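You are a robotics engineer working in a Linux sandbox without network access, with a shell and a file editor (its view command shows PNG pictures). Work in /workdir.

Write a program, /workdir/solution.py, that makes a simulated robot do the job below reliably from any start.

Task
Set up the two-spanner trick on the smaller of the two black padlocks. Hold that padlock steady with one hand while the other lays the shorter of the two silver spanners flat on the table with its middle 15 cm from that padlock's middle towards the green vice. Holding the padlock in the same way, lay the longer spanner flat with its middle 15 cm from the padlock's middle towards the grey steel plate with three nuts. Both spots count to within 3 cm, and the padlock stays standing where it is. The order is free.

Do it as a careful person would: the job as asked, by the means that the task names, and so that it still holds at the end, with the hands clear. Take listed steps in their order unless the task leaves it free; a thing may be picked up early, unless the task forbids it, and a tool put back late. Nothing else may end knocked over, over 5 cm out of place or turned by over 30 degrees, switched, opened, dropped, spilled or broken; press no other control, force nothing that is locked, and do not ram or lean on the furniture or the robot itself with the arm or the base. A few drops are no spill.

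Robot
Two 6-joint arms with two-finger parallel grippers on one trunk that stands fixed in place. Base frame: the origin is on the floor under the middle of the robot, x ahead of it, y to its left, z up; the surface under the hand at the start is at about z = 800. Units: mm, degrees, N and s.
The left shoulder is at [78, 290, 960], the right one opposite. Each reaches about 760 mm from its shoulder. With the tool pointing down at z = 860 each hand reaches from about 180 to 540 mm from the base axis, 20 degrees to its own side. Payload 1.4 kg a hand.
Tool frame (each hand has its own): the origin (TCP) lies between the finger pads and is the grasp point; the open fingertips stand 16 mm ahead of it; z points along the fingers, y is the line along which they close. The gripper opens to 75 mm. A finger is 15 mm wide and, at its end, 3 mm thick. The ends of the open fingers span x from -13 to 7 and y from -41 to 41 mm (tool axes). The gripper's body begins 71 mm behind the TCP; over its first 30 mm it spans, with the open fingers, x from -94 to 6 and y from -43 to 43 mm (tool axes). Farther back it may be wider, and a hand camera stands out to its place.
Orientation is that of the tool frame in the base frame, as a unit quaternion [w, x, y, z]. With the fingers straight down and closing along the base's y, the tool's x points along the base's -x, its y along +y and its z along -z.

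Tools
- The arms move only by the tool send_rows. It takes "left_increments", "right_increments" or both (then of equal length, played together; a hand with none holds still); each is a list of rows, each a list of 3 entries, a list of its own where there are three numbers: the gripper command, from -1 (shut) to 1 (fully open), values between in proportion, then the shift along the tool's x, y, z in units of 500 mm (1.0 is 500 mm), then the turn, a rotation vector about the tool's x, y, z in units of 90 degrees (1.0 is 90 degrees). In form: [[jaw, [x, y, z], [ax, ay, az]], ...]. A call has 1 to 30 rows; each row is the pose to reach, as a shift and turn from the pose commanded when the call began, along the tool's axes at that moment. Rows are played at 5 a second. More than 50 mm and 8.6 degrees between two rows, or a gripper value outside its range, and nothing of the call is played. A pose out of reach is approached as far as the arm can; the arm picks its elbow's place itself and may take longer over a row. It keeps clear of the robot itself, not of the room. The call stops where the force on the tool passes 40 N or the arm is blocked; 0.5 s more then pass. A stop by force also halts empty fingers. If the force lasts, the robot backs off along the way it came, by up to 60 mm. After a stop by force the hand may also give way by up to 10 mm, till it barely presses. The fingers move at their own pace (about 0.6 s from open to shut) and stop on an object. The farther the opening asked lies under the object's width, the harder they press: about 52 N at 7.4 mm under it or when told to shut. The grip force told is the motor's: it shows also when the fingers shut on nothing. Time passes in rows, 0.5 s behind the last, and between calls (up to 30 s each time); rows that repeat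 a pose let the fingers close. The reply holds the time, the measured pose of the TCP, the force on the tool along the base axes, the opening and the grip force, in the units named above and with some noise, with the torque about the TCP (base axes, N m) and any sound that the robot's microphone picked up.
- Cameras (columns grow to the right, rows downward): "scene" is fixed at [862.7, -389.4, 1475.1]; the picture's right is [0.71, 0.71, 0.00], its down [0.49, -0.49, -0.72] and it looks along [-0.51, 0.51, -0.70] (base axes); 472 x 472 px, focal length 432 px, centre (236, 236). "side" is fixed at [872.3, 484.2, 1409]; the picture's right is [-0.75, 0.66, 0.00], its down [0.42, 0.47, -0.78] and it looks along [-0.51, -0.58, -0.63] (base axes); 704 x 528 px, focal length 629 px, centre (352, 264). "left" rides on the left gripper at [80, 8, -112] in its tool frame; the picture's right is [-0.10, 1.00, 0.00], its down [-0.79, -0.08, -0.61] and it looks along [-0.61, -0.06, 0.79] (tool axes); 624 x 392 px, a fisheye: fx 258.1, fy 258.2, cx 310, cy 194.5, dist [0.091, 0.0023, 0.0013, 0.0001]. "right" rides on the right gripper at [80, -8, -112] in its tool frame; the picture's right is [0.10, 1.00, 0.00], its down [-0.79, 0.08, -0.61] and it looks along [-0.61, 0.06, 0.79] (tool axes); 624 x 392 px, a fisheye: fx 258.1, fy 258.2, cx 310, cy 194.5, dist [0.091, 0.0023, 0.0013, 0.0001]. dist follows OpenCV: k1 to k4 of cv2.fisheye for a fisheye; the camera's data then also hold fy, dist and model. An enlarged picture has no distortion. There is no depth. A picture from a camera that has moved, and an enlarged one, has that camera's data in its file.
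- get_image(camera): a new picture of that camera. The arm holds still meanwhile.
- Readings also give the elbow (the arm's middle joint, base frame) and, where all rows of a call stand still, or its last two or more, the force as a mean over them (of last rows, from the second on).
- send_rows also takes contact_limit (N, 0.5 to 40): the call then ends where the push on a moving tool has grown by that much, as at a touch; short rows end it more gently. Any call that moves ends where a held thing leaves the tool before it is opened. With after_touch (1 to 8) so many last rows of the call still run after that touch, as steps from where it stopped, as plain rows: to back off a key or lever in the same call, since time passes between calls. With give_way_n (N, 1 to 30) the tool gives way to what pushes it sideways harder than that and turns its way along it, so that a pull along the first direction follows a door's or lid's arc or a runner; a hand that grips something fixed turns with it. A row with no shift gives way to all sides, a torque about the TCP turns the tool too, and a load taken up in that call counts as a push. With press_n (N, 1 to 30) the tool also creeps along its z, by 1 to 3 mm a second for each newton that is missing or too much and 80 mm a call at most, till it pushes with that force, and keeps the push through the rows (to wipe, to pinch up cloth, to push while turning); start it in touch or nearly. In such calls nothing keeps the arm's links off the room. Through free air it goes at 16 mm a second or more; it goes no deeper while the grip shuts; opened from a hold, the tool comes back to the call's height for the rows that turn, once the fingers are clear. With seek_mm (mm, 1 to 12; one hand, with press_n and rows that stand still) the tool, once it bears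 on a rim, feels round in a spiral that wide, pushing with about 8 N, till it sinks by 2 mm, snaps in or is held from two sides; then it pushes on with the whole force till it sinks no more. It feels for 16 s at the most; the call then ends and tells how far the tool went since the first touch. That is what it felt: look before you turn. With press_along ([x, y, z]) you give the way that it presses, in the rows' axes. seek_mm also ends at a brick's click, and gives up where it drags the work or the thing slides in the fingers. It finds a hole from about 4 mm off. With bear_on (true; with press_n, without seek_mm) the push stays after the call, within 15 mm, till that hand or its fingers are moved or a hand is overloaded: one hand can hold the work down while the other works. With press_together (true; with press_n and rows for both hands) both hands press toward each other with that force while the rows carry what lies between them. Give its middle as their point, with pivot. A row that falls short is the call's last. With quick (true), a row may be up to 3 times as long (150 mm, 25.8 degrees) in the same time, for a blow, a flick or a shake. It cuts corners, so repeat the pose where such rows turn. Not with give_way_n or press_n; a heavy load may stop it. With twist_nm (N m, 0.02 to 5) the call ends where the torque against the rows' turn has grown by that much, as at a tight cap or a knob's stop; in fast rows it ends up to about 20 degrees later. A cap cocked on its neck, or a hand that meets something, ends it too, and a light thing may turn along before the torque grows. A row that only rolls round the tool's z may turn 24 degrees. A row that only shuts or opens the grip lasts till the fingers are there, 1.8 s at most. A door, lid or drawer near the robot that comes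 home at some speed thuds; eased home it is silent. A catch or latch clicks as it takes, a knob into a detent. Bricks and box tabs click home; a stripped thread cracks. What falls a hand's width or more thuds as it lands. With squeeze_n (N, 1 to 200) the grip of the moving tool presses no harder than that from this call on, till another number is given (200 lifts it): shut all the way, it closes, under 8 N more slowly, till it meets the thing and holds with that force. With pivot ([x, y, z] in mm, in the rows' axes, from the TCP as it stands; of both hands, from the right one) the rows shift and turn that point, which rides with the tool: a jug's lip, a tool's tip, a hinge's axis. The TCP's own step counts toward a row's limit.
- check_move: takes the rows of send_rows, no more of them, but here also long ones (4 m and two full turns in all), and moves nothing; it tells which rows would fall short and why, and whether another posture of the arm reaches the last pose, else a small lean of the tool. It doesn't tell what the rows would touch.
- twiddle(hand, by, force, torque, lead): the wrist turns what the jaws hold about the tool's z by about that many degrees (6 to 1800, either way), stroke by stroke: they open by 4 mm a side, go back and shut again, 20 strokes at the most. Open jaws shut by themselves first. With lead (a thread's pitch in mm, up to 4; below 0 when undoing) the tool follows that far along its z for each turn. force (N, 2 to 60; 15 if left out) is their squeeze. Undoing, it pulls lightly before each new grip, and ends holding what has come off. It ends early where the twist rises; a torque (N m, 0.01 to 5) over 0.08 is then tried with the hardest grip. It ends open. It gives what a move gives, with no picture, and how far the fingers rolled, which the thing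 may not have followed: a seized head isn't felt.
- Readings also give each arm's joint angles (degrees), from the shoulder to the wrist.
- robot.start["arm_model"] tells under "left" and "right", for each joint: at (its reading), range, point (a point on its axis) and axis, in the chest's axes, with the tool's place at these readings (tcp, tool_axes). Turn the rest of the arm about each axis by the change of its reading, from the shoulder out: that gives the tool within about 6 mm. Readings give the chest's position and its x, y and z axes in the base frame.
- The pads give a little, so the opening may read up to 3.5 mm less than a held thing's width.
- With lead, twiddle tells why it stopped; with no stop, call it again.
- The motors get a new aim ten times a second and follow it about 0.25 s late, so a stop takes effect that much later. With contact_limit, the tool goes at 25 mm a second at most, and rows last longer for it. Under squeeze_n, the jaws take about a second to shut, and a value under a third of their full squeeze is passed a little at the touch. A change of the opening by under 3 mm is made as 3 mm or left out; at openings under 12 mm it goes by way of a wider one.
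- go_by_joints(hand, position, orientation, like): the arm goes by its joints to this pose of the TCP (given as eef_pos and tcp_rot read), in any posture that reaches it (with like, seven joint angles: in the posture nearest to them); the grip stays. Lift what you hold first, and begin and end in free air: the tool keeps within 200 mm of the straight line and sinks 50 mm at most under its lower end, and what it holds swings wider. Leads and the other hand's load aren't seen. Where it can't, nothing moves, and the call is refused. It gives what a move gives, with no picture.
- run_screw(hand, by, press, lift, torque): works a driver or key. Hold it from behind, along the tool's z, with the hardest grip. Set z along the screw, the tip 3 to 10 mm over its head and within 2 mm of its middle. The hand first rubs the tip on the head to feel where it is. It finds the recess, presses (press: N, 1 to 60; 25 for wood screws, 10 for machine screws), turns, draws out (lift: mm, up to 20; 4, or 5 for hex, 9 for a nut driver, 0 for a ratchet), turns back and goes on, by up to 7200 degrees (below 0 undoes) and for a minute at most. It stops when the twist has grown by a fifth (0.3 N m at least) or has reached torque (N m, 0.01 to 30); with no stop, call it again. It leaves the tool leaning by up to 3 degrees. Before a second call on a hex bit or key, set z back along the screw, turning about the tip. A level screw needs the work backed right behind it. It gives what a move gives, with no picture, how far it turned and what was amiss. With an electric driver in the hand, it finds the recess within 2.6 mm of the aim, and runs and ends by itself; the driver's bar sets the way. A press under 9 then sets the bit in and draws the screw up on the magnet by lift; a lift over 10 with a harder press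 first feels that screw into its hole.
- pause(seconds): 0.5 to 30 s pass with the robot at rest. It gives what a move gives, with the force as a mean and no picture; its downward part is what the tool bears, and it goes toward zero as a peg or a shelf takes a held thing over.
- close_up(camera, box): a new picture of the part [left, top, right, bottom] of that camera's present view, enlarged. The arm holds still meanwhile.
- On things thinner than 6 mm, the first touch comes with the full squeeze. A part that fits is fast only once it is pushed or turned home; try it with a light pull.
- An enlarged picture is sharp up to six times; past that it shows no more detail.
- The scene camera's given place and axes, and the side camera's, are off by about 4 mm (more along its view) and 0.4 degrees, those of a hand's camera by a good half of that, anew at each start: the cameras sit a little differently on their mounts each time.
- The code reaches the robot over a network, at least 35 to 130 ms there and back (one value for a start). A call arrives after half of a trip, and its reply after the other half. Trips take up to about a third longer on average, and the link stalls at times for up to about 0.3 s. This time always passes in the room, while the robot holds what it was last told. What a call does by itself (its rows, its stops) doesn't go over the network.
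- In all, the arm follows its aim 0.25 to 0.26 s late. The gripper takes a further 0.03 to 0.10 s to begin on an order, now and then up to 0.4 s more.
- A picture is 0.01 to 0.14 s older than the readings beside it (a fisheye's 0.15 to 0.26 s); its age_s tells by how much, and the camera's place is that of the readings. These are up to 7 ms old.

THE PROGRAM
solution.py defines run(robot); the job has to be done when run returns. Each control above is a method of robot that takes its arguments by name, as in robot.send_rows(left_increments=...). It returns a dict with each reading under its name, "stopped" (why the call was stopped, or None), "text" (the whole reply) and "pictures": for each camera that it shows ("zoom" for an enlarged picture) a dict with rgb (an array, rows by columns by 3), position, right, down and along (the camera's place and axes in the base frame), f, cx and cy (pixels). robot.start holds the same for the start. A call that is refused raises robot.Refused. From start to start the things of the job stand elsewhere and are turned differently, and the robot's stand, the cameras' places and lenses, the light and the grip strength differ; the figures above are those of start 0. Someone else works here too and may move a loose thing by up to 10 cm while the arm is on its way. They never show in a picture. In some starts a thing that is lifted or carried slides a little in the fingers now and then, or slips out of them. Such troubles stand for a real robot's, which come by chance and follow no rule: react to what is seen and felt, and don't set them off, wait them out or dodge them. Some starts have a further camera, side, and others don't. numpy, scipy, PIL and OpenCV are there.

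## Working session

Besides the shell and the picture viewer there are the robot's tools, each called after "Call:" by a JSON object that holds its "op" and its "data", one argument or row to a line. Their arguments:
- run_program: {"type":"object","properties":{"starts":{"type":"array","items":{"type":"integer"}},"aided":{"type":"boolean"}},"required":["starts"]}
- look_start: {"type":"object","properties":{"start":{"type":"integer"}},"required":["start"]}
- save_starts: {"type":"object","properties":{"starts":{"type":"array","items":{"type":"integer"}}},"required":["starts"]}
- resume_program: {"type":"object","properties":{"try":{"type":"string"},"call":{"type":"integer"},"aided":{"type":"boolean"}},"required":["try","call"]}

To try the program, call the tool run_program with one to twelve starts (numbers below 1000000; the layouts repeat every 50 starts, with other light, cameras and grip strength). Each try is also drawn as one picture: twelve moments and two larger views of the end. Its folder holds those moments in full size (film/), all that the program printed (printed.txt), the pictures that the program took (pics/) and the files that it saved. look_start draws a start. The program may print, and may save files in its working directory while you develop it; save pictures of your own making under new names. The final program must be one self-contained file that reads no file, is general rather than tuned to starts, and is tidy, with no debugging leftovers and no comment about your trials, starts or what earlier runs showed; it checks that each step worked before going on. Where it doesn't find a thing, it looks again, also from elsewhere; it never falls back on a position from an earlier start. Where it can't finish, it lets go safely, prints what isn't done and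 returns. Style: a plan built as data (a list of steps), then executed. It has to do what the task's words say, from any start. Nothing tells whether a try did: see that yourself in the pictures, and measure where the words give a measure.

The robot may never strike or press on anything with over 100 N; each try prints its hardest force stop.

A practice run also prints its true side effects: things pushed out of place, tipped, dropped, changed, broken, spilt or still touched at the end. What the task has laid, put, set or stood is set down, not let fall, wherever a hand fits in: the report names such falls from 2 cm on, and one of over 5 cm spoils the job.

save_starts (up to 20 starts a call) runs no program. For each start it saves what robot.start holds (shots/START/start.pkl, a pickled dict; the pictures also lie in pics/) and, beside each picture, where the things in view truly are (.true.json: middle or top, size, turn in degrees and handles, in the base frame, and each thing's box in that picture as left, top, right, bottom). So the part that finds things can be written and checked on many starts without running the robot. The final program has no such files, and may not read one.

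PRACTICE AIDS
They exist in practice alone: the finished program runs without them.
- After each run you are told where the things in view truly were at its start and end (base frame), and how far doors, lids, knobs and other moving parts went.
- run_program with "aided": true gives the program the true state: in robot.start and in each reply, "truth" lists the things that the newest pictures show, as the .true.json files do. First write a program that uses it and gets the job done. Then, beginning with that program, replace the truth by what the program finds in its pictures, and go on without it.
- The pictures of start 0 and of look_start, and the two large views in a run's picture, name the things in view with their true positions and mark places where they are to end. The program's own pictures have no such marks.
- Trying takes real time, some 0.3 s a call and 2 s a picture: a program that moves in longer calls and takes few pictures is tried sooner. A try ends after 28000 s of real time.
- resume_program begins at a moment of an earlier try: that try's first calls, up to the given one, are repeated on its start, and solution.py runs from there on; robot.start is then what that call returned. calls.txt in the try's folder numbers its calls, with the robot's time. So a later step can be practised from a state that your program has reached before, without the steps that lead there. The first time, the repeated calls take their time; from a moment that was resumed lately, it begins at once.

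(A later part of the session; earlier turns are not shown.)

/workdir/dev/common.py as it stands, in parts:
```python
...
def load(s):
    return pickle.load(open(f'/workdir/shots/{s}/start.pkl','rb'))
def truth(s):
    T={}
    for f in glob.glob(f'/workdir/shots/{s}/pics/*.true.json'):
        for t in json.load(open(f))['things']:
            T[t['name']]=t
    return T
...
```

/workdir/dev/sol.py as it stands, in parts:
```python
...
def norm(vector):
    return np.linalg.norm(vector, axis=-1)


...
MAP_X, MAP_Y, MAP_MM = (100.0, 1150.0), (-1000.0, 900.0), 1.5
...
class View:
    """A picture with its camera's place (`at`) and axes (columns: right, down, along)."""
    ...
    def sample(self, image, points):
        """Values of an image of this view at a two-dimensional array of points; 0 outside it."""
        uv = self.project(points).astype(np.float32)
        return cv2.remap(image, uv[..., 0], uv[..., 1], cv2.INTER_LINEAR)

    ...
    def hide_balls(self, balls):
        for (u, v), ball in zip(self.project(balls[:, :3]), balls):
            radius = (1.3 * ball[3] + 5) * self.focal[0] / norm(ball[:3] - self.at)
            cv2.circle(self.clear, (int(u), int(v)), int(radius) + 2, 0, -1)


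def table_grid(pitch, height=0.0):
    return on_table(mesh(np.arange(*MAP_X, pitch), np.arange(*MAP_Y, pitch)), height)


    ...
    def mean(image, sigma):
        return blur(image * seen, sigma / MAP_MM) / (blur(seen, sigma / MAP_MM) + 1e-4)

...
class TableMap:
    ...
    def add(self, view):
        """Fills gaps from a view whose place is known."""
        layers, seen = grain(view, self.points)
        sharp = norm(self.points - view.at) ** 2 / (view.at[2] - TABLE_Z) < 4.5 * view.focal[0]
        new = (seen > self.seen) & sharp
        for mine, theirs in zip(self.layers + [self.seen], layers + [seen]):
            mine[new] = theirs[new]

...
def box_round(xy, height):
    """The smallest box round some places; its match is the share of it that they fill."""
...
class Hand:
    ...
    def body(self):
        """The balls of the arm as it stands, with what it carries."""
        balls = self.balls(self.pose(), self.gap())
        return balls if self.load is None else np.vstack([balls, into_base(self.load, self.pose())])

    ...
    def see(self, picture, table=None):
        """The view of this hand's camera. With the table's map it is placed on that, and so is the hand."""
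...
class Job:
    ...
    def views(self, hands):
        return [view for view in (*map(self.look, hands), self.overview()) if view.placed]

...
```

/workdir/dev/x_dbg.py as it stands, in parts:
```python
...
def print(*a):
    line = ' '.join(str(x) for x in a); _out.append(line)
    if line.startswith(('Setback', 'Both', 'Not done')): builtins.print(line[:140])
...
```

```bash
cd /workdir && for r in 015_start200 014_start121 014_start134; do grep -v "zoom\|NOTE\|survey" runs/$r/dbg.txt | grep -B12 -m1 "\] lay left" | grep -v "look\|release" | cut -c1-200; grep "approach left" runs/$r/dbg.txt | head -3 | tail -1;  grep " survey " runs/$r/dbg.txt | tail -1 | cut -c1-290; done
```

```text
[72s #44]     sight short spanner 2.8 (495,195 y88 179x36 m0.77) spot [672.2 182.5]
      settle left [ 1.1  0.2 -0.7  0.1  0.3  0.1]
      settle left [ 1.1  1.1  2.2 -0.1 -0.6  0.6]
[83s #51] take left [496.  205.7 830.6 -91.3  35.1   1. ] gap 12.9 51.9
[89s #54] carry left [666.2 185.7 833.5 -25.7  36.    0.4] gap 12.9 51.8
      settle left [-1.9  0.4 -2.3  0.  -0.5 -0.2]
      settle left [-1.4  0.8 -1.4  0.2 -0.7 -0.2]
[107s #68]     sight short spanner 8.1 (679,180 y-27 179x36 m0.97) spot [672.2 182.5]
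[107s #68] lay left [650.8 187.3 882.7 -26.   37.8   0.8] gap 35.9 0.0
[291s #155]   approach left [[658.4, 32.0, 829.2, -0.6, 48.2, 0.0]]
[351s #199] survey {'vice': '(701,737 y0 200x200 m0.83)', 'plate': '(613,-503 y-90 247x78 m0.98)', 'short spanner': '(679,180 y-27 179x36 m0.94)', 'long spanner': '(651,-118 y26 205x41 m0.96)', 'padlock': '(660,33 y88 37x15 m0.98)'} clutter ['(758,-296 y-88 44x17 m0.99)']
[119s #73]     sight short spanner 2.4 (532,278 y-77 180x36 m0.91) spot [663.2 149. ]
      settle left [ 1.5  0.5 -0.3 -0.2  0.1  0.3]
      settle left [-1.9 -0.4 -0.7 -0.2 -0.3 -0.5]
[130s #81] take left [528.  285.6 827.8 -77.2  35.4  -0. ] gap 12.9 50.3
[136s #84] carry left [657.5 153.7 835.4 -28.2  36.2   0.7] gap 12.9 50.0
      settle left [ 1.3  1.3  2.1  0.3 -0.2  0.2]
      settle left [-0.5 -1.4 -2.8 -0.2 -0.3 -0.3]
[148s #93]     sight short spanner 10.5 (673,147 y-29 180x36 m0.95) spot [663.2 149. ]
[148s #93] lay left [643.2 156.7 881.8 -28.   36.7   1.3] gap 35.9 0.0
[113s #69]   approach left [[529.3, 287.8, 817.2, -77.0, 35.7, 0.5], [655.4, 152.9, 817.2, -28.4, 35.7, 0.5]]
[315s #186] survey {'vice': '(657,641 y0 200x200 m1.00)', 'plate': '(622,-532 y-90 240x72 m0.98)', 'short spanner': '(672,147 y-30 181x36 m0.95)', 'long spanner': '(655,-153 y55 206x41 m0.97)', 'padlock': '(656,-3 y-89 38x15 m1.00)'} clutter ['(597,828 y88 110x41 m0.67)', '(590,888 y-90 33
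      settle right [-0.1 -0.4 -0.9 -0.2  0.  -0.2]
[76s #42]     sight padlock 3.1 (683,-2 y89 37x15 m1.00) [ 7.5 -1.1 -9. ]
      settle right [ 0.5  0.6  0.4 -0.   0.   0.1]
[84s #46] hold right [677.6  -1.4 838.2   5.7  52.4   1.3] gap 37.5 8.9
[85s #47] carry left [673.4 151.3 832.4 -21.5  36.5   0.3] gap 13.0 60.2
      settle left [ 1.   1.1  1.2 -0.2  0.1  0.1]
      settle left [-2.5  1.9 -1.2 -0.2 -0.4 -0. ]
[98s #57]     sight short spanner 5.9 (689,149 y-23 176x35 m0.96) spot [684.8 148.3]
[98s #57] lay left [660.6 162.4 883.1 -22.   37.8   0.9] gap 36.0 0.1
[152s #82]   approach left [[674.9, -0.1, 834.4, -4.7, 54.1, -0.2]]
[253s #145] survey {'vice': '(691,689 y0 200x200 m0.89)', 'plate': '(622,-539 y-90 247x78 m0.99)', 'short spanner': '(689,148 y-23 178x36 m0.93)', 'long spanner': '(669,-151 y32 204x41 m0.95)', 'padlock': '(682,-0 y89 38x15 m0.96)'} clutter ['(268,359 y85 54x42 m0.65)', '(275,-39 y-90 40x2
```

```bash
cd /workdir/dev && python3 - <<'E'
from common import *
import re,collections
C=collections.Counter()
for f in sorted(glob.glob('/workdir/runs/01[45]*/dbg.txt')):
    s=int(f.split('start')[1].split('/')[0]); T=truth(s%50); tb=np.array(T['wooden table top']['top'][:2]); o=set()
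    for l in open(f):
        if ' survey ' in l:
            for x,y,a,b in re.findall(r"\((-?\d+),(-?\d+) y-?\d+ (\d+)x(\d+)",l.split('clutter')[1]):
                d=np.array([int(x),int(y)])-tb
                k='blue' if np.linalg.norm(d-[-13,392])<40 else 'big' if np.linalg.norm(d-[38,-235])<40 else None
                if k: o.add(k)
                elif abs(d[1])<700: o.add(f'{(d/10).round().astype(int)*10}{int(a)//10*10}')
    print(s,sorted(o))
print(truth(0)['wooden table top'])
E
```

```text
102 ['[ 120 -680]230', '[ 150 -510]140', 'big', 'blue']
105 ['big', 'blue']
106 ['big', 'blue']
107 ['[-450 -190]80', '[-450 -200]60', 'big', 'blue']
108 ['[-360 -670]40', 'big', 'blue']
112 ['big', 'blue']
116 ['big', 'blue']
117 ['[  60 -300]50', '[-470  390]30', 'big', 'blue']
119 ['big', 'blue']
121 ['big', 'blue']
131 ['big', 'blue']
134 ['[-450   60]40', '[-450   70]30', '[-450  460]40', '[-460  460]50', 'big', 'blue']
105 ['big', 'blue']
200 ['big']
201 ['big', 'blue']
203 ['[ 130 -680]230', '[ 170 -520]160', '[-440   30]290', '[-440   50]340', 'big', 'blue']
204 ['big', 'blue']
209 ['[ 110 -680]230', '[ 140 -510]140', 'big', 'blue']
210 ['[ 120 -690]230', '[ 160 -530]160', '[-460   40]260', 'big', 'blue']
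211 ['big', 'blue']
213 ['[-460  460]40', 'big']
214 ['[ 140 -530]130', '[-450  -50]50', '[-450  110]270', '[-450  120]290', 'big', 'blue']
240 ['big', 'blue']
243 ['big']
{'name': 'wooden table top', 'top': [725.0, -50.0, 800.0], 'size': [1520.0, 830.0], 'yaw': -90.0}
```

```bash
cd /workdir/dev && cat > t_clut.py <<'E'
from common import *
from sol import *
import sys
class R: 
    def __init__(s,d): s.start=d
for run in sys.argv[1:]:
    s=int(run.split('start')[1]); T=truth(s%50); tb=np.array(T['wooden table top']['top'][:2])
    log=pickle.load(open(f'../runs/{run}/log.pkl','rb')); j=Job(R(log[0][2])); views=[]
    n=int([l for l in open(f'../runs/{run}/dbg.txt') if ' survey ' in l][0].split('#')[1].split(']')[0])
    for name,kw,r in log[1:n+1]:
        if name!='close_up': j.readings.update(r)
        if name=='get_image':
            c=kw['camera']
            if c=='scene':
                v=View(r['pictures'][c]); [v.hide_balls(h.body()) for h in j.hands]
            else:
                h=j.hands[c=='right']; v=h.see(r['pictures'][c],j.table); v.hide_balls(j.other(h).body())
            if v.placed: views.append(v)
    points = table_grid(MAP_MM)
    seen = [view.sample(view.clear, points) > 0.99 for view in views]
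    bare = np.any([sight & (view.sample(view.woody, points) > 0.5) for view, sight in zip(views, seen)], 0)
    other = cv2.morphologyEx(((np.sum(seen, 0) > 1) & ~bare).astype(np.uint8), cv2.MORPH_OPEN, np.ones((5, 5), np.uint8))
    labels, _ = ndimage.label(other); o=[]
    for k, part in enumerate(ndimage.find_objects(labels), 1):
        part = tuple(slice(max(span.start - 8, 0), span.stop + 8) for span in part)
        blob = labels[part] == k
        rim = cv2.dilate(blob.astype(np.uint8), np.ones((15, 15), np.uint8)) > blob
        box = box_round(points[part][blob][:, :2], 65.0)
        if bare[part][rim].mean()>0.6 and 20<box.length<350 and box.xy[0]<850: o.append(f'{(box.xy-tb).round().astype(int)} {box.length:.0f} rim{bare[part][rim].mean():.2f}')
    print(s,o,flush=True)
    cv2.imwrite(f'cl_{s}.png',cv2.resize((bare*120+other*255).astype(np.uint8),None,fx=.6,fy=.6,interpolation=cv2.INTER_AREA))
E
export OMP_NUM_THREADS=1 OPENBLAS_NUM_THREADS=1; (python3 t_clut.py 014_start107 014_start134 015_start203 & python3 t_clut.py 015_start210 015_start214 015_start213; wait); python3 -c "
import cv2,numpy as np
I=[cv2.imread(f'cl_{s}.png') for s in (107,134,203,210,214,213)]
cv2.imwrite('o.jpg',np.vstack([np.hstack(I[k:k+2]) for k in (0,2,4)]))"
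```

```text
210 ['[-295  -79] 148 rim0.94', '[-255  145] 45 rim0.90', '[-104 -457] 241 rim0.99', '[-124  893] 112 rim0.99', '[ -6 399] 59 rim0.97', '[ 117 -693] 225 rim0.98', '[  46 -246] 40 rim0.97', '[ 157 -527] 151 rim0.99']
107 ['[-447 -188] 69 rim0.81', '[-287  811] 40 rim0.93', '[ -97 -447] 230 rim0.98', '[-48 922] 33 rim0.94', '[  0 402] 60 rim0.99', '[  51 -242] 40 rim0.97']
134 ['[-458  462] 41 rim0.91', '[-218  -49] 32 rim0.95', '[-212 -146] 90 rim0.96', '[-214  806] 32 rim0.96', '[-192  112] 27 rim0.90', '[-128  874] 150 rim0.67', '[ -95 -522] 95 rim0.65', '[-13 403] 48 rim0.98']
214 ['[-182  -88] 69 rim0.94', '[-104 -453] 240 rim0.99', '[-10 397] 33 rim0.86', '[ 27 682] 57 rim0.92', '[ 16 406] 21 rim0.80', '[  48 -246] 35 rim0.97', '[ 145 -529] 127 rim0.98']
213 ['[-302 -153] 27 rim0.92', '[-298 -283] 48 rim0.94', '[-102 -350] 66 rim0.64', '[ -96 -527] 88 rim0.62', '[-42 983] 84 rim0.98']
203 ['[-322 -179] 147 rim0.91', '[-301  165] 125 rim0.94', '[ -92 -453] 237 rim0.99', '[  6 399] 59 rim0.97', '[ 129 -685] 225 rim0.98', '[  58 -243] 40 rim0.99', '[ 174 -525] 151 rim0.98']
```

View /workdir/dev/o.jpg

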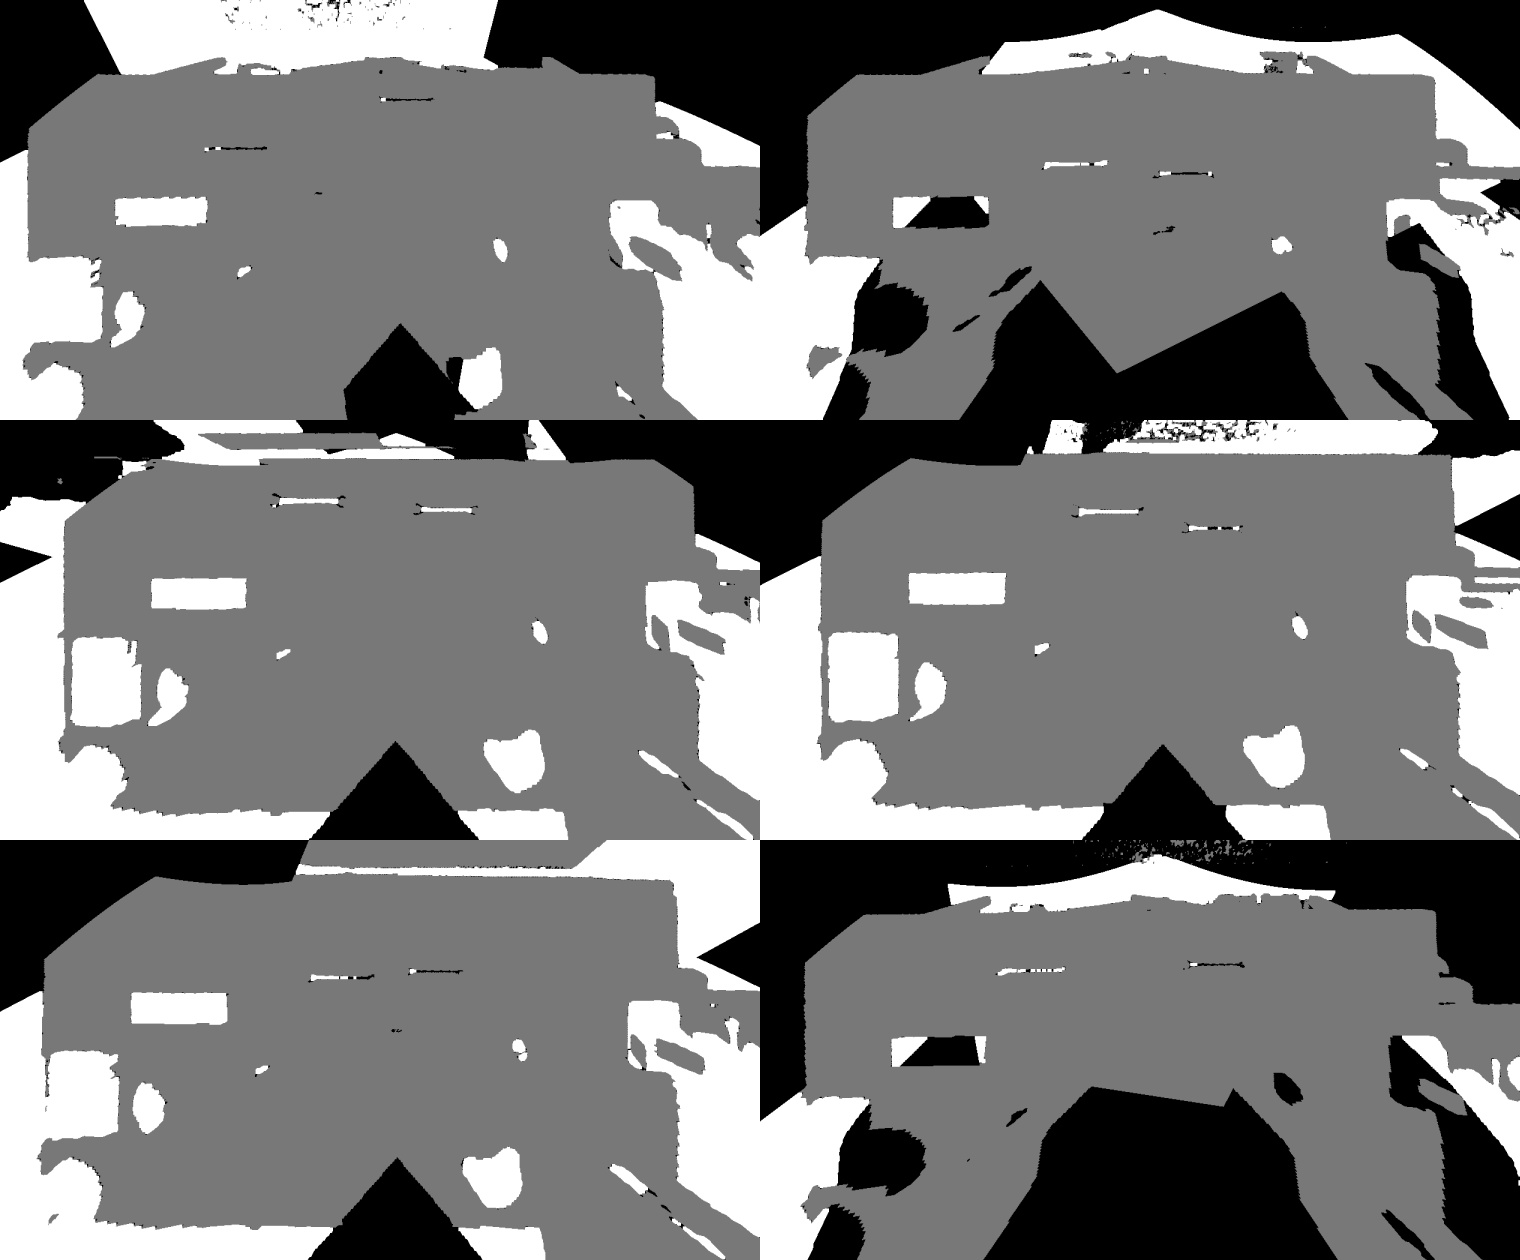

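```bash
cd /workdir/dev && ls && wc -l p*.py && cat p0_head.py p6_job.py
```

```text
a.txt
a0.txt
a1.txt
all.txt
b.txt
bak1
bak2
build.py
chk.py
cl_107.png
cl_134.png
cl_203.png
cl_210.png
cl_213.png
cl_214.png
common.py
fingertips_old.py
geo.jpg
lib0.py
m_scene0.jpg
m_scene1.jpg
m_side0.jpg
m_side1.jpg
o.jpg
o2.jpg
p0_head.py
p1_view.py
p2_find.py
p3_arm.py
p4_plan.py
p5_hand.py
p6_job.py
p_view.py
pad_set.pkl
reg.txt
replay.py
sights
sol.py
t_a.py
t_b2.py
t_b3.py
t_black.py
t_clut.py
t_crop.py
t_find.py
t_fit.py
t_geo.py
t_kin.py
t_l.py
t_loc.py
t_loc2.py
t_loc3.py
t_ov.py
t_ovp.py
t_pad.py
t_pad2.py
t_pics.py
t_plan.py
t_plat.py
t_plat2.py
t_reg.py
t_seq.py
t_sv.py
t_sv2.py
t_tips.py
t_v2.py
t_vice.py
x_dbg.py
x_exp1.py
x_exp2.py
x_log.py
   94 p0_head.py
  195 p1_view.py
  255 p2_find.py
  123 p3_arm.py
  158 p4_plan.py
  108 p5_hand.py
  332 p6_job.py
  154 p_view.py
 1419 total
"""Lays two spanners beside a padlock, which the other hand holds steady each time.

Units are mm, degrees and N. All places are those of the scene camera's picture of the table.
The arms' readings are some degrees off, so a hand finds its true place by matching the wood's
grain in its own camera to that picture.
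"""
from collections import Counter
from contextlib import suppress
from dataclasses import dataclass, replace
from itertools import combinations, product

import cv2
import numpy as np
from scipy import ndimage, optimize
from scipy.spatial import distance
from scipy.spatial.transform import Rotation

TABLE_Z = 800.0


class Setback(Exception):
    """A step didn't work out."""


class Mishap(Setback):
    """A spanner was missed, lost or mislaid. The other hand may keep its hold while it is fetched anew."""


def turn(vector):
    """Rotation matrix of a rotation vector."""
    return Rotation.from_rotvec(np.radians(vector)).as_matrix()


def turn_of(matrix):
    """Rotation vector of a rotation matrix."""
    return np.degrees(Rotation.from_matrix(matrix).as_rotvec())


def about(axis, angle):
    """Rotation matrices about x, y or z (0, 1, 2) for an array of angles."""
    angle = np.radians(angle)
    i, j = (axis + 1) % 3, (axis + 2) % 3
    matrix = np.zeros(np.shape(angle) + (3, 3))
    matrix[..., axis, axis] = 1
    matrix[..., i, i] = matrix[..., j, j] = np.cos(angle)
    matrix[..., j, i] = np.sin(angle)
    matrix[..., i, j] = -np.sin(angle)
    return matrix


def heading(angle):
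    return np.stack([np.cos(np.radians(angle)), np.sin(np.radians(angle))], -1)


def wrap(angle, period=180.0):
    return (angle + period / 2) % period - period / 2


def norm(vector):
    return np.linalg.norm(vector, axis=-1)


def ramp(value, low, high):
    return np.clip((value - low) / (high - low), 0, 1)


def on_table(xy, height=0.0):
    xy = np.asarray(xy, float)
    return np.concatenate([xy, np.full(xy.shape[:-1] + (1,), TABLE_Z + height)], -1)


def mesh(*lines):
    return np.stack(np.meshgrid(*lines, indexing="ij"), -1)


@dataclass
class Thing:
    """A box on the table, or `rise` over it: its middle, the direction of its long side and its size."""
    xy: np.ndarray
    yaw: float
    length: float
    width: float
    height: float
    match: float = 1.0
    rise: float = 0.0

    def place(self, local):
        """Base coordinates of points given along and across the thing and above the table."""
        return np.asarray(local, float) @ about(2, self.yaw).T + on_table(self.xy, self.rise)

    def distance(self, points):
        local = (points - on_table(self.xy, self.height / 2)) @ about(2, self.yaw)
        beyond = np.abs(local) - np.array([self.length, self.width, self.height]) / 2
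        return norm(np.maximum(beyond, 0)) + np.minimum(beyond.max(-1), 0)
# The job

ERRANDS = {"short spanner": "vice", "long spanner": "plate"}
SPOT_DISTANCE = 150.0
CLOSE_ENOUGH = 16.0
TOUCH_N, BEAR_N, PINCH_N, GRASP_N = 3, 5, 12, 200
MOST_MISHAPS, MOST_SETBACKS = 15, 7
REST = (290, 300, 1010, 0, 5, 0)
LOOKOUTS = [REST, (390, 300, 1060, 5, 25, 0), (380, 190, 1040, -20, 15, 0), (300, 400, 1040, -15, 10, 0), (330, 400, 1080, 25, 30, 0)]


def size_pair(sightings):
    """The smaller and the larger of two like things, each from its best sighting."""
    ranked = sorted(sightings, key=lambda thing: -thing.match)
    for other in ranked[1:]:
        if norm(other.xy - ranked[0].xy) > 25 and abs(np.log(other.length / ranked[0].length)) > 0.08:
            return sorted((ranked[0], other), key=lambda thing: thing.length)
    return []


class Job:
    def __init__(self, robot):
        self.robot = robot
        self.readings = dict(robot.start)
        self.hands = [Hand(robot, self.readings, name) for name in SIDES]
        self.table = TableMap(View(robot.start["pictures"]["scene"]))
        self.things, self.clutter, self.laid = {}, [], set()
        self.tries = Counter()
        self.errand = self.lay_offset = None
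        self.holder = self.hold_marks = None
        for hand in self.hands:
            view = hand.see(robot.start["pictures"][hand.name], self.table)
            if view.placed:
                self.table.add(view)

    def other(self, hand):
        return self.hands[1 - self.hands.index(hand)]

    def room(self, hand, *ignored, other_arm=None):
        things = [thing for name, thing in self.things.items() if name not in ignored] + self.clutter
        return Room(hand, things, self.other(hand).body() if other_arm is None else other_arm)

    def spot(self, name):
        middle = self.things["padlock"].xy
        towards = self.things[ERRANDS[name]].xy - middle
        return middle + SPOT_DISTANCE * towards / norm(towards)

    def lay_pose(self, name):
        return self.lay_offset + np.pad(self.spot(name), (0, 4))

    def unfinished(self):
        return [name for name in ERRANDS if name not in self.laid or norm(self.things[name].xy - self.spot(name)) > CLOSE_ENOUGH]

    # Looking

    def look(self, hand, locate=True):
        self.readings.update(self.robot.pause(seconds=0.5))
        view = hand.see(self.robot.get_image(camera=hand.name)["pictures"][hand.name], self.table if locate else None)
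        view.hide_balls(self.other(hand).body())
        return view

    def overview(self):
        view = View(self.robot.get_image(camera="scene")["pictures"]["scene"])
        for hand in self.hands:
            view.hide_balls(hand.body())
        return view

    def close_up(self, view, xy):
        """An enlarged view of a place, from the camera that has just taken that view."""
        middle = view.project(on_table(xy, 16))
        half = max(70 * view.focal[0] / norm(on_table(xy) - view.at), 25)
        box = np.clip([middle - half, middle + half], 0, view.clear.shape[::-1]).astype(int).ravel().tolist()
        zoom = View(self.robot.close_up(camera=view.camera, box=box)["pictures"]["zoom"], view.camera)
        zoom.at, zoom.axes = view.at, view.axes @ view.given_axes.T @ zoom.axes
        return zoom

    def views(self, hands):
        return [view for view in (*map(self.look, hands), self.overview()) if view.placed]

    def survey(self):
        """Looks from one place after another until all things are found, and ends at rest."""
        spanners, padlocks, views = [], [], []
        for lookout in LOOKOUTS:
            for hand in self.hands:
                self.travel(hand, hand.mirrored(lookout))
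            for view in self.views(self.hands):
                views.append(view)
                self.table.add(view)
                spanners += find_spanners(view)
                for xy in find_black_spots(view):
                    if all(norm(xy - padlock.xy) > 30 for padlock in padlocks):
                        padlocks += filter(None, [measure_padlock(self.close_up(view, xy), xy)])
                for name, thing in (("vice", find_vice(view)), ("plate", find_plate(view))):
                    if thing and (name not in self.things or thing.match > self.things[name].match):
                        self.things[name] = thing
            found = dict([*zip(ERRANDS, size_pair(spanners)), *zip(["padlock"], size_pair(padlocks))])
            missing = [name for name in ("padlock", *ERRANDS) if name not in found]
            missing += [name for name in ERRANDS.values() if name not in self.things]
            if not missing:
                break
        self.things.update(found)
        self.clutter = find_clutter(views, self.things.values()) + size_pair(padlocks)[1:]
        for hand in self.hands:
            self.rest(hand)
        if missing:
            raise Setback("not found: " + ", ".join(missing))

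    def find_again(self, hand, name):
        """Looks for a spanner that isn't where it was: from where the hand is, then from farther off."""
        before = self.things[name]
        for lookout in (hand.pose(), hand.mirrored(REST)):
            self.travel(hand, lookout)
            alike = [spanner for view in self.views([hand]) for spanner in find_spanners(view)
                     if abs(np.log(spanner.length / before.length)) < 0.06]
            if alike:
                self.things[name] = replace(max(alike, key=lambda spanner: spanner.match), length=before.length)
                return
        raise Setback(f"the {name} is out of sight")

    def sight_spanner(self, hand, name):
        """Notes where the hand's camera sees the spanner, and returns how far off it was expected.
        Where glare hides it, the last sight stands."""
        before = self.things[name]
        seen = fit_spanner(self.look(hand), before)
        change = norm(seen.xy - before.xy) + abs(wrap(seen.yaw - before.yaw))
        if seen.match > 0.5:
            self.things[name] = seen
            return change
        if np.isnan(seen.match) and change < 20:
            return 0.0
        raise Mishap(f"the {name} isn't where it was")

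    def sight_padlock(self, hand, locate=True):
        """Like sight_spanner. Where the view isn't placed on the table, it is the hand's place that
        is corrected, by the padlock's place and size in the picture."""
        view, before = self.look(hand, locate), self.things["padlock"]
        seen = fit_padlock(view, before, "yaw", "length") if view.placed else fit_padlock(view, before, "rise")
        error = on_table(before.xy) - on_table(seen.xy, seen.rise)
        if seen.match < 0.5 or norm(error) > (35 if locate else 12) or abs(seen.length / PADLOCK_SIZE[0] - 1) > 0.2:
            raise Setback("the padlock isn't where it was")
        if view.placed:
            self.things["padlock"] = seen
        else:
            hand.shift = hand.shift + error
        return norm(error)

    def approach(self, hand, sight, plan):
        """Brings the hand over the first pose that `plan` gives, takes a sight from there and plans
        anew, until both stay as they are. Returns that plan."""
        poses = plan()
        for _ in range(4):
            self.travel(hand, above(hand, poses[0], HOVER))
            change, poses = sight(), plan()
            if change < 15 and norm(above(hand, poses[0], HOVER) - hand.pose()) < 35:
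                return poses
        raise Setback(f"the {hand.name} hand doesn't get a steady sight")

    # Steps

    def travel(self, hand, goal):
        if norm(goal - hand.pose()) > 12:
            hand.move(*plan_route(self.room(hand), hand.pose(), goal))
            hand.settle(goal, within=8)

    def rest(self, hand):
        self.travel(hand, hand.mirrored(REST))

    def hold(self, hand):
        """Pinches the padlock or bears on it, after centring the hand by sight on the way down."""
        pose, = self.approach(hand, lambda: self.sight_padlock(hand),
                              lambda: plan_hold(self.room(hand, "padlock"), self.things["padlock"])[1])
        if is_flat(pose):
            hand.grip(0)
        ready = lifted(pose, 7 * is_flat(pose))
        for stage in (above(hand, pose, 30), ready):
            hand.settle(stage, within=3)
            self.sight_padlock(hand, locate=False)
        if hand.settle(ready, within=3 if is_flat(pose) else 1.2) > 6:
            raise Setback("the hand didn't get to the padlock")
        if is_flat(pose):
            hand.press(BEAR_N, seconds=5, bear_on=True)
            self.sight_padlock(hand, locate=False)
            held = -7 < hand.pose()[2] - pose[2] < 4
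        else:
            padlock = self.things["padlock"]
            width = np.ptp(padlock_outline(72) @ heading(pose[3] + 90 - padlock.yaw))
            held = -4 < hand.grip(0, squeeze_n=PINCH_N) - width < 2.5
        if not held:
            raise Setback("the hand doesn't hold the padlock")
        self.holder, self.hold_marks = hand, (hand.gap(), hand.pose()[2])

    def check_hold(self):
        gap, height = self.hold_marks
        if abs(self.holder.gap() - gap) > 2.5 or abs(self.holder.pose()[2] - height) > 8:
            raise Setback("the hold on the padlock was lost")

    def take(self, hand, name, holder_arm):
        def plan():
            return plan_grasp(self.room(hand, name), self.room(hand, name, other_arm=holder_arm), self.things[name], self.spot(name))[1]

        self.errand = hand, name
        self.laid.discard(name)
        pick, lay = self.approach(hand, lambda: self.sight_spanner(hand, name), plan)
        aimed_at = self.things[name].xy
        hand.opening = PICK_GAP
        hand.settle(above(hand, pick, 25), within=4)
        if self.sight_spanner(hand, name) > 12:
            raise Mishap(f"the {name} has moved")
        spanner = self.things[name]
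        pick[:2] += spanner.xy - aimed_at
        hand.settle(lifted(pick, 5), within=2.5)
        hand.press(TOUCH_N)
        if not 0.05 < hand.grip(0, squeeze_n=GRASP_N) / spanner.length < 0.1:
            raise Mishap(f"the fingers didn't close on the {name}'s handle")
        hand.load = into_tool(spanner_balls(spanner), pick)
        self.lay_offset = lay - np.pad(self.spot(name), (0, 4))
        hand.settle(lifted(pick, 0.7 * CARRY), within=4)

    def carry(self, hand, name, holder_arm):
        """Carries the spanner low over the table to its spot; short of it while the padlock isn't held."""
        goal = lifted(self.lay_pose(name))
        if self.holder is None:
            goal = plan_wait(self.room(hand, name, other_arm=holder_arm), hand.pose(), self.lay_pose(name), hand.load)
        way = plan_route(self.room(hand, name), hand.pose(), goal, hand.load)
        for leg in np.array_split(way, 1 + int(norm(goal - hand.pose()) / 80)):
            hand.move(*leg, step=20)

    def lay(self, hand, name):
        """Sets the spanner down while the padlock is held, and looks at where it lies."""
        self.look(hand)
        hand.settle(lifted(self.lay_pose(name), 7), within=3)
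        self.check_hold()
        self.things[name] = replace(self.things[name], xy=self.spot(name), yaw=self.lay_offset[3])
        self.release(hand)
        self.check_hold()
        self.sight_spanner(hand, name)
        self.laid.add(name)
        if name in self.unfinished():
            raise Mishap(f"the {name} lies beside its spot")

    def release(self, hand):
        """Sets down what the hand carries, opens the fingers if they hold anything, and draws them up."""
        carrying, hand.load = hand.load is not None, None
        if hand is self.holder:
            self.holder = None
        if hand.opening == 0 and hand.gap() > EMPTY:
            if carrying:
                hand.press(TOUCH_N)
            hand.grip(min(hand.gap() + 23, OPEN))
        pose = hand.pose()
        if pose[2] < TABLE_Z + HOVER + PADLOCK_TOP * is_flat(pose):
            hand.settle(above(hand, pose, HOVER), within=10)
        hand.opening = OPEN

    def let_go(self):
        """Frees both hands, the holding one last, whatever state they are in."""
        for hand in sorted(self.hands, key=lambda hand: (hand is self.holder, hand.load is None)):
            for action in (self.release, self.release, self.rest):
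                try:
                    action(hand)
                except (Setback, self.robot.Refused) as trouble:
                    print("Setback:", trouble)

    # Plans

    def steps(self, layer, name, early):
        """The cost and the steps of laying a spanner with one hand. With `early` it is picked up before
        the other hand holds the padlock."""
        spanner, holder = self.things[name], self.other(layer)
        cost, holder_arm, hold = 0, holder.body(), []
        if self.holder is None:
            cost, (pose,) = plan_hold(self.room(holder, "padlock"), self.things["padlock"])
            holder_arm, hold = holder.balls(pose, PADLOCK_SIZE[0]), [(self.hold, holder)]
        lay_room = self.room(layer, name, other_arm=holder_arm)
        pick_room = self.room(layer, name) if early else lay_room
        grasp_cost, (pick, lay) = plan_grasp(pick_room, lay_room, spanner, self.spot(name))
        load = into_tool(spanner_balls(spanner), pick)
        stop = plan_wait(lay_room, pick, lay, load) if early else lifted(pick)
        plan_route(pick_room, lifted(pick), stop, load)
        plan_route(lay_room, stop, lifted(lay), load)
        take, carry = (self.take, layer, name, holder_arm), (self.carry, layer, name, holder_arm)
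        steps = [take, carry, *hold] if early else [*hold, take]
        steps += [carry, (self.lay, layer, name), (self.rest, layer), (self.release, holder), (self.rest, holder)]
        return cost + grasp_cost, steps

    def plan(self):
        """The steps that lay one more spanner: by the hand on the side of its spot if that can be done,
        and rather in a new way than in one that was tried already."""
        if self.holder:
            return self.steps(*self.errand, early=False)[1]
        for name in sorted(self.unfinished(), key=lambda name: self.tries[name, False] + self.tries[name, True]):
            leftward = (self.spot(name) - self.things["padlock"].xy)[1]
            for layer in sorted(self.hands, key=lambda hand: -hand.side * leftward):
                plans = []
                for early in (False, True):
                    with suppress(Setback):
                        cost, steps = self.steps(layer, name, early)
                        plans.append((cost + 3 * early + 6 * self.tries[name, early], early, steps))
                if plans:
                    _, early, steps = min(plans)
                    self.tries[name, early] += 1
                    return steps
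        raise Setback("there is no clear way to lay the " + " or the ".join(self.unfinished()))


def execute(steps):
    for action, *details in steps:
        action(*details)


def run(robot):
    job = Job(robot)
    preparation, mishaps, setbacks = [(job.survey,)], 0, 0
    while mishaps <= MOST_MISHAPS and setbacks <= MOST_SETBACKS:
        try:
            execute(preparation)
            if not job.unfinished():
                print("Both spanners lie on their spots.")
                return
            mishaps += len(job.laid & set(job.unfinished()))
            execute(job.plan())
            preparation = [(job.survey,)]
        except (Setback, robot.Refused) as trouble:
            print("Setback:", trouble)
            mishap = isinstance(trouble, Mishap)
            mishaps, setbacks = mishaps + mishap, setbacks + (not mishap)
            if mishap and job.holder:
                preparation = [(job.release, job.errand[0]), (job.find_again, *job.errand)]
            else:
                preparation = [(job.let_go,), (job.survey,)]
    job.let_go()
    print("Not done:", ", ".join(f"the {name} isn't laid on its spot" for name in job.unfinished()) or "the last check")
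```

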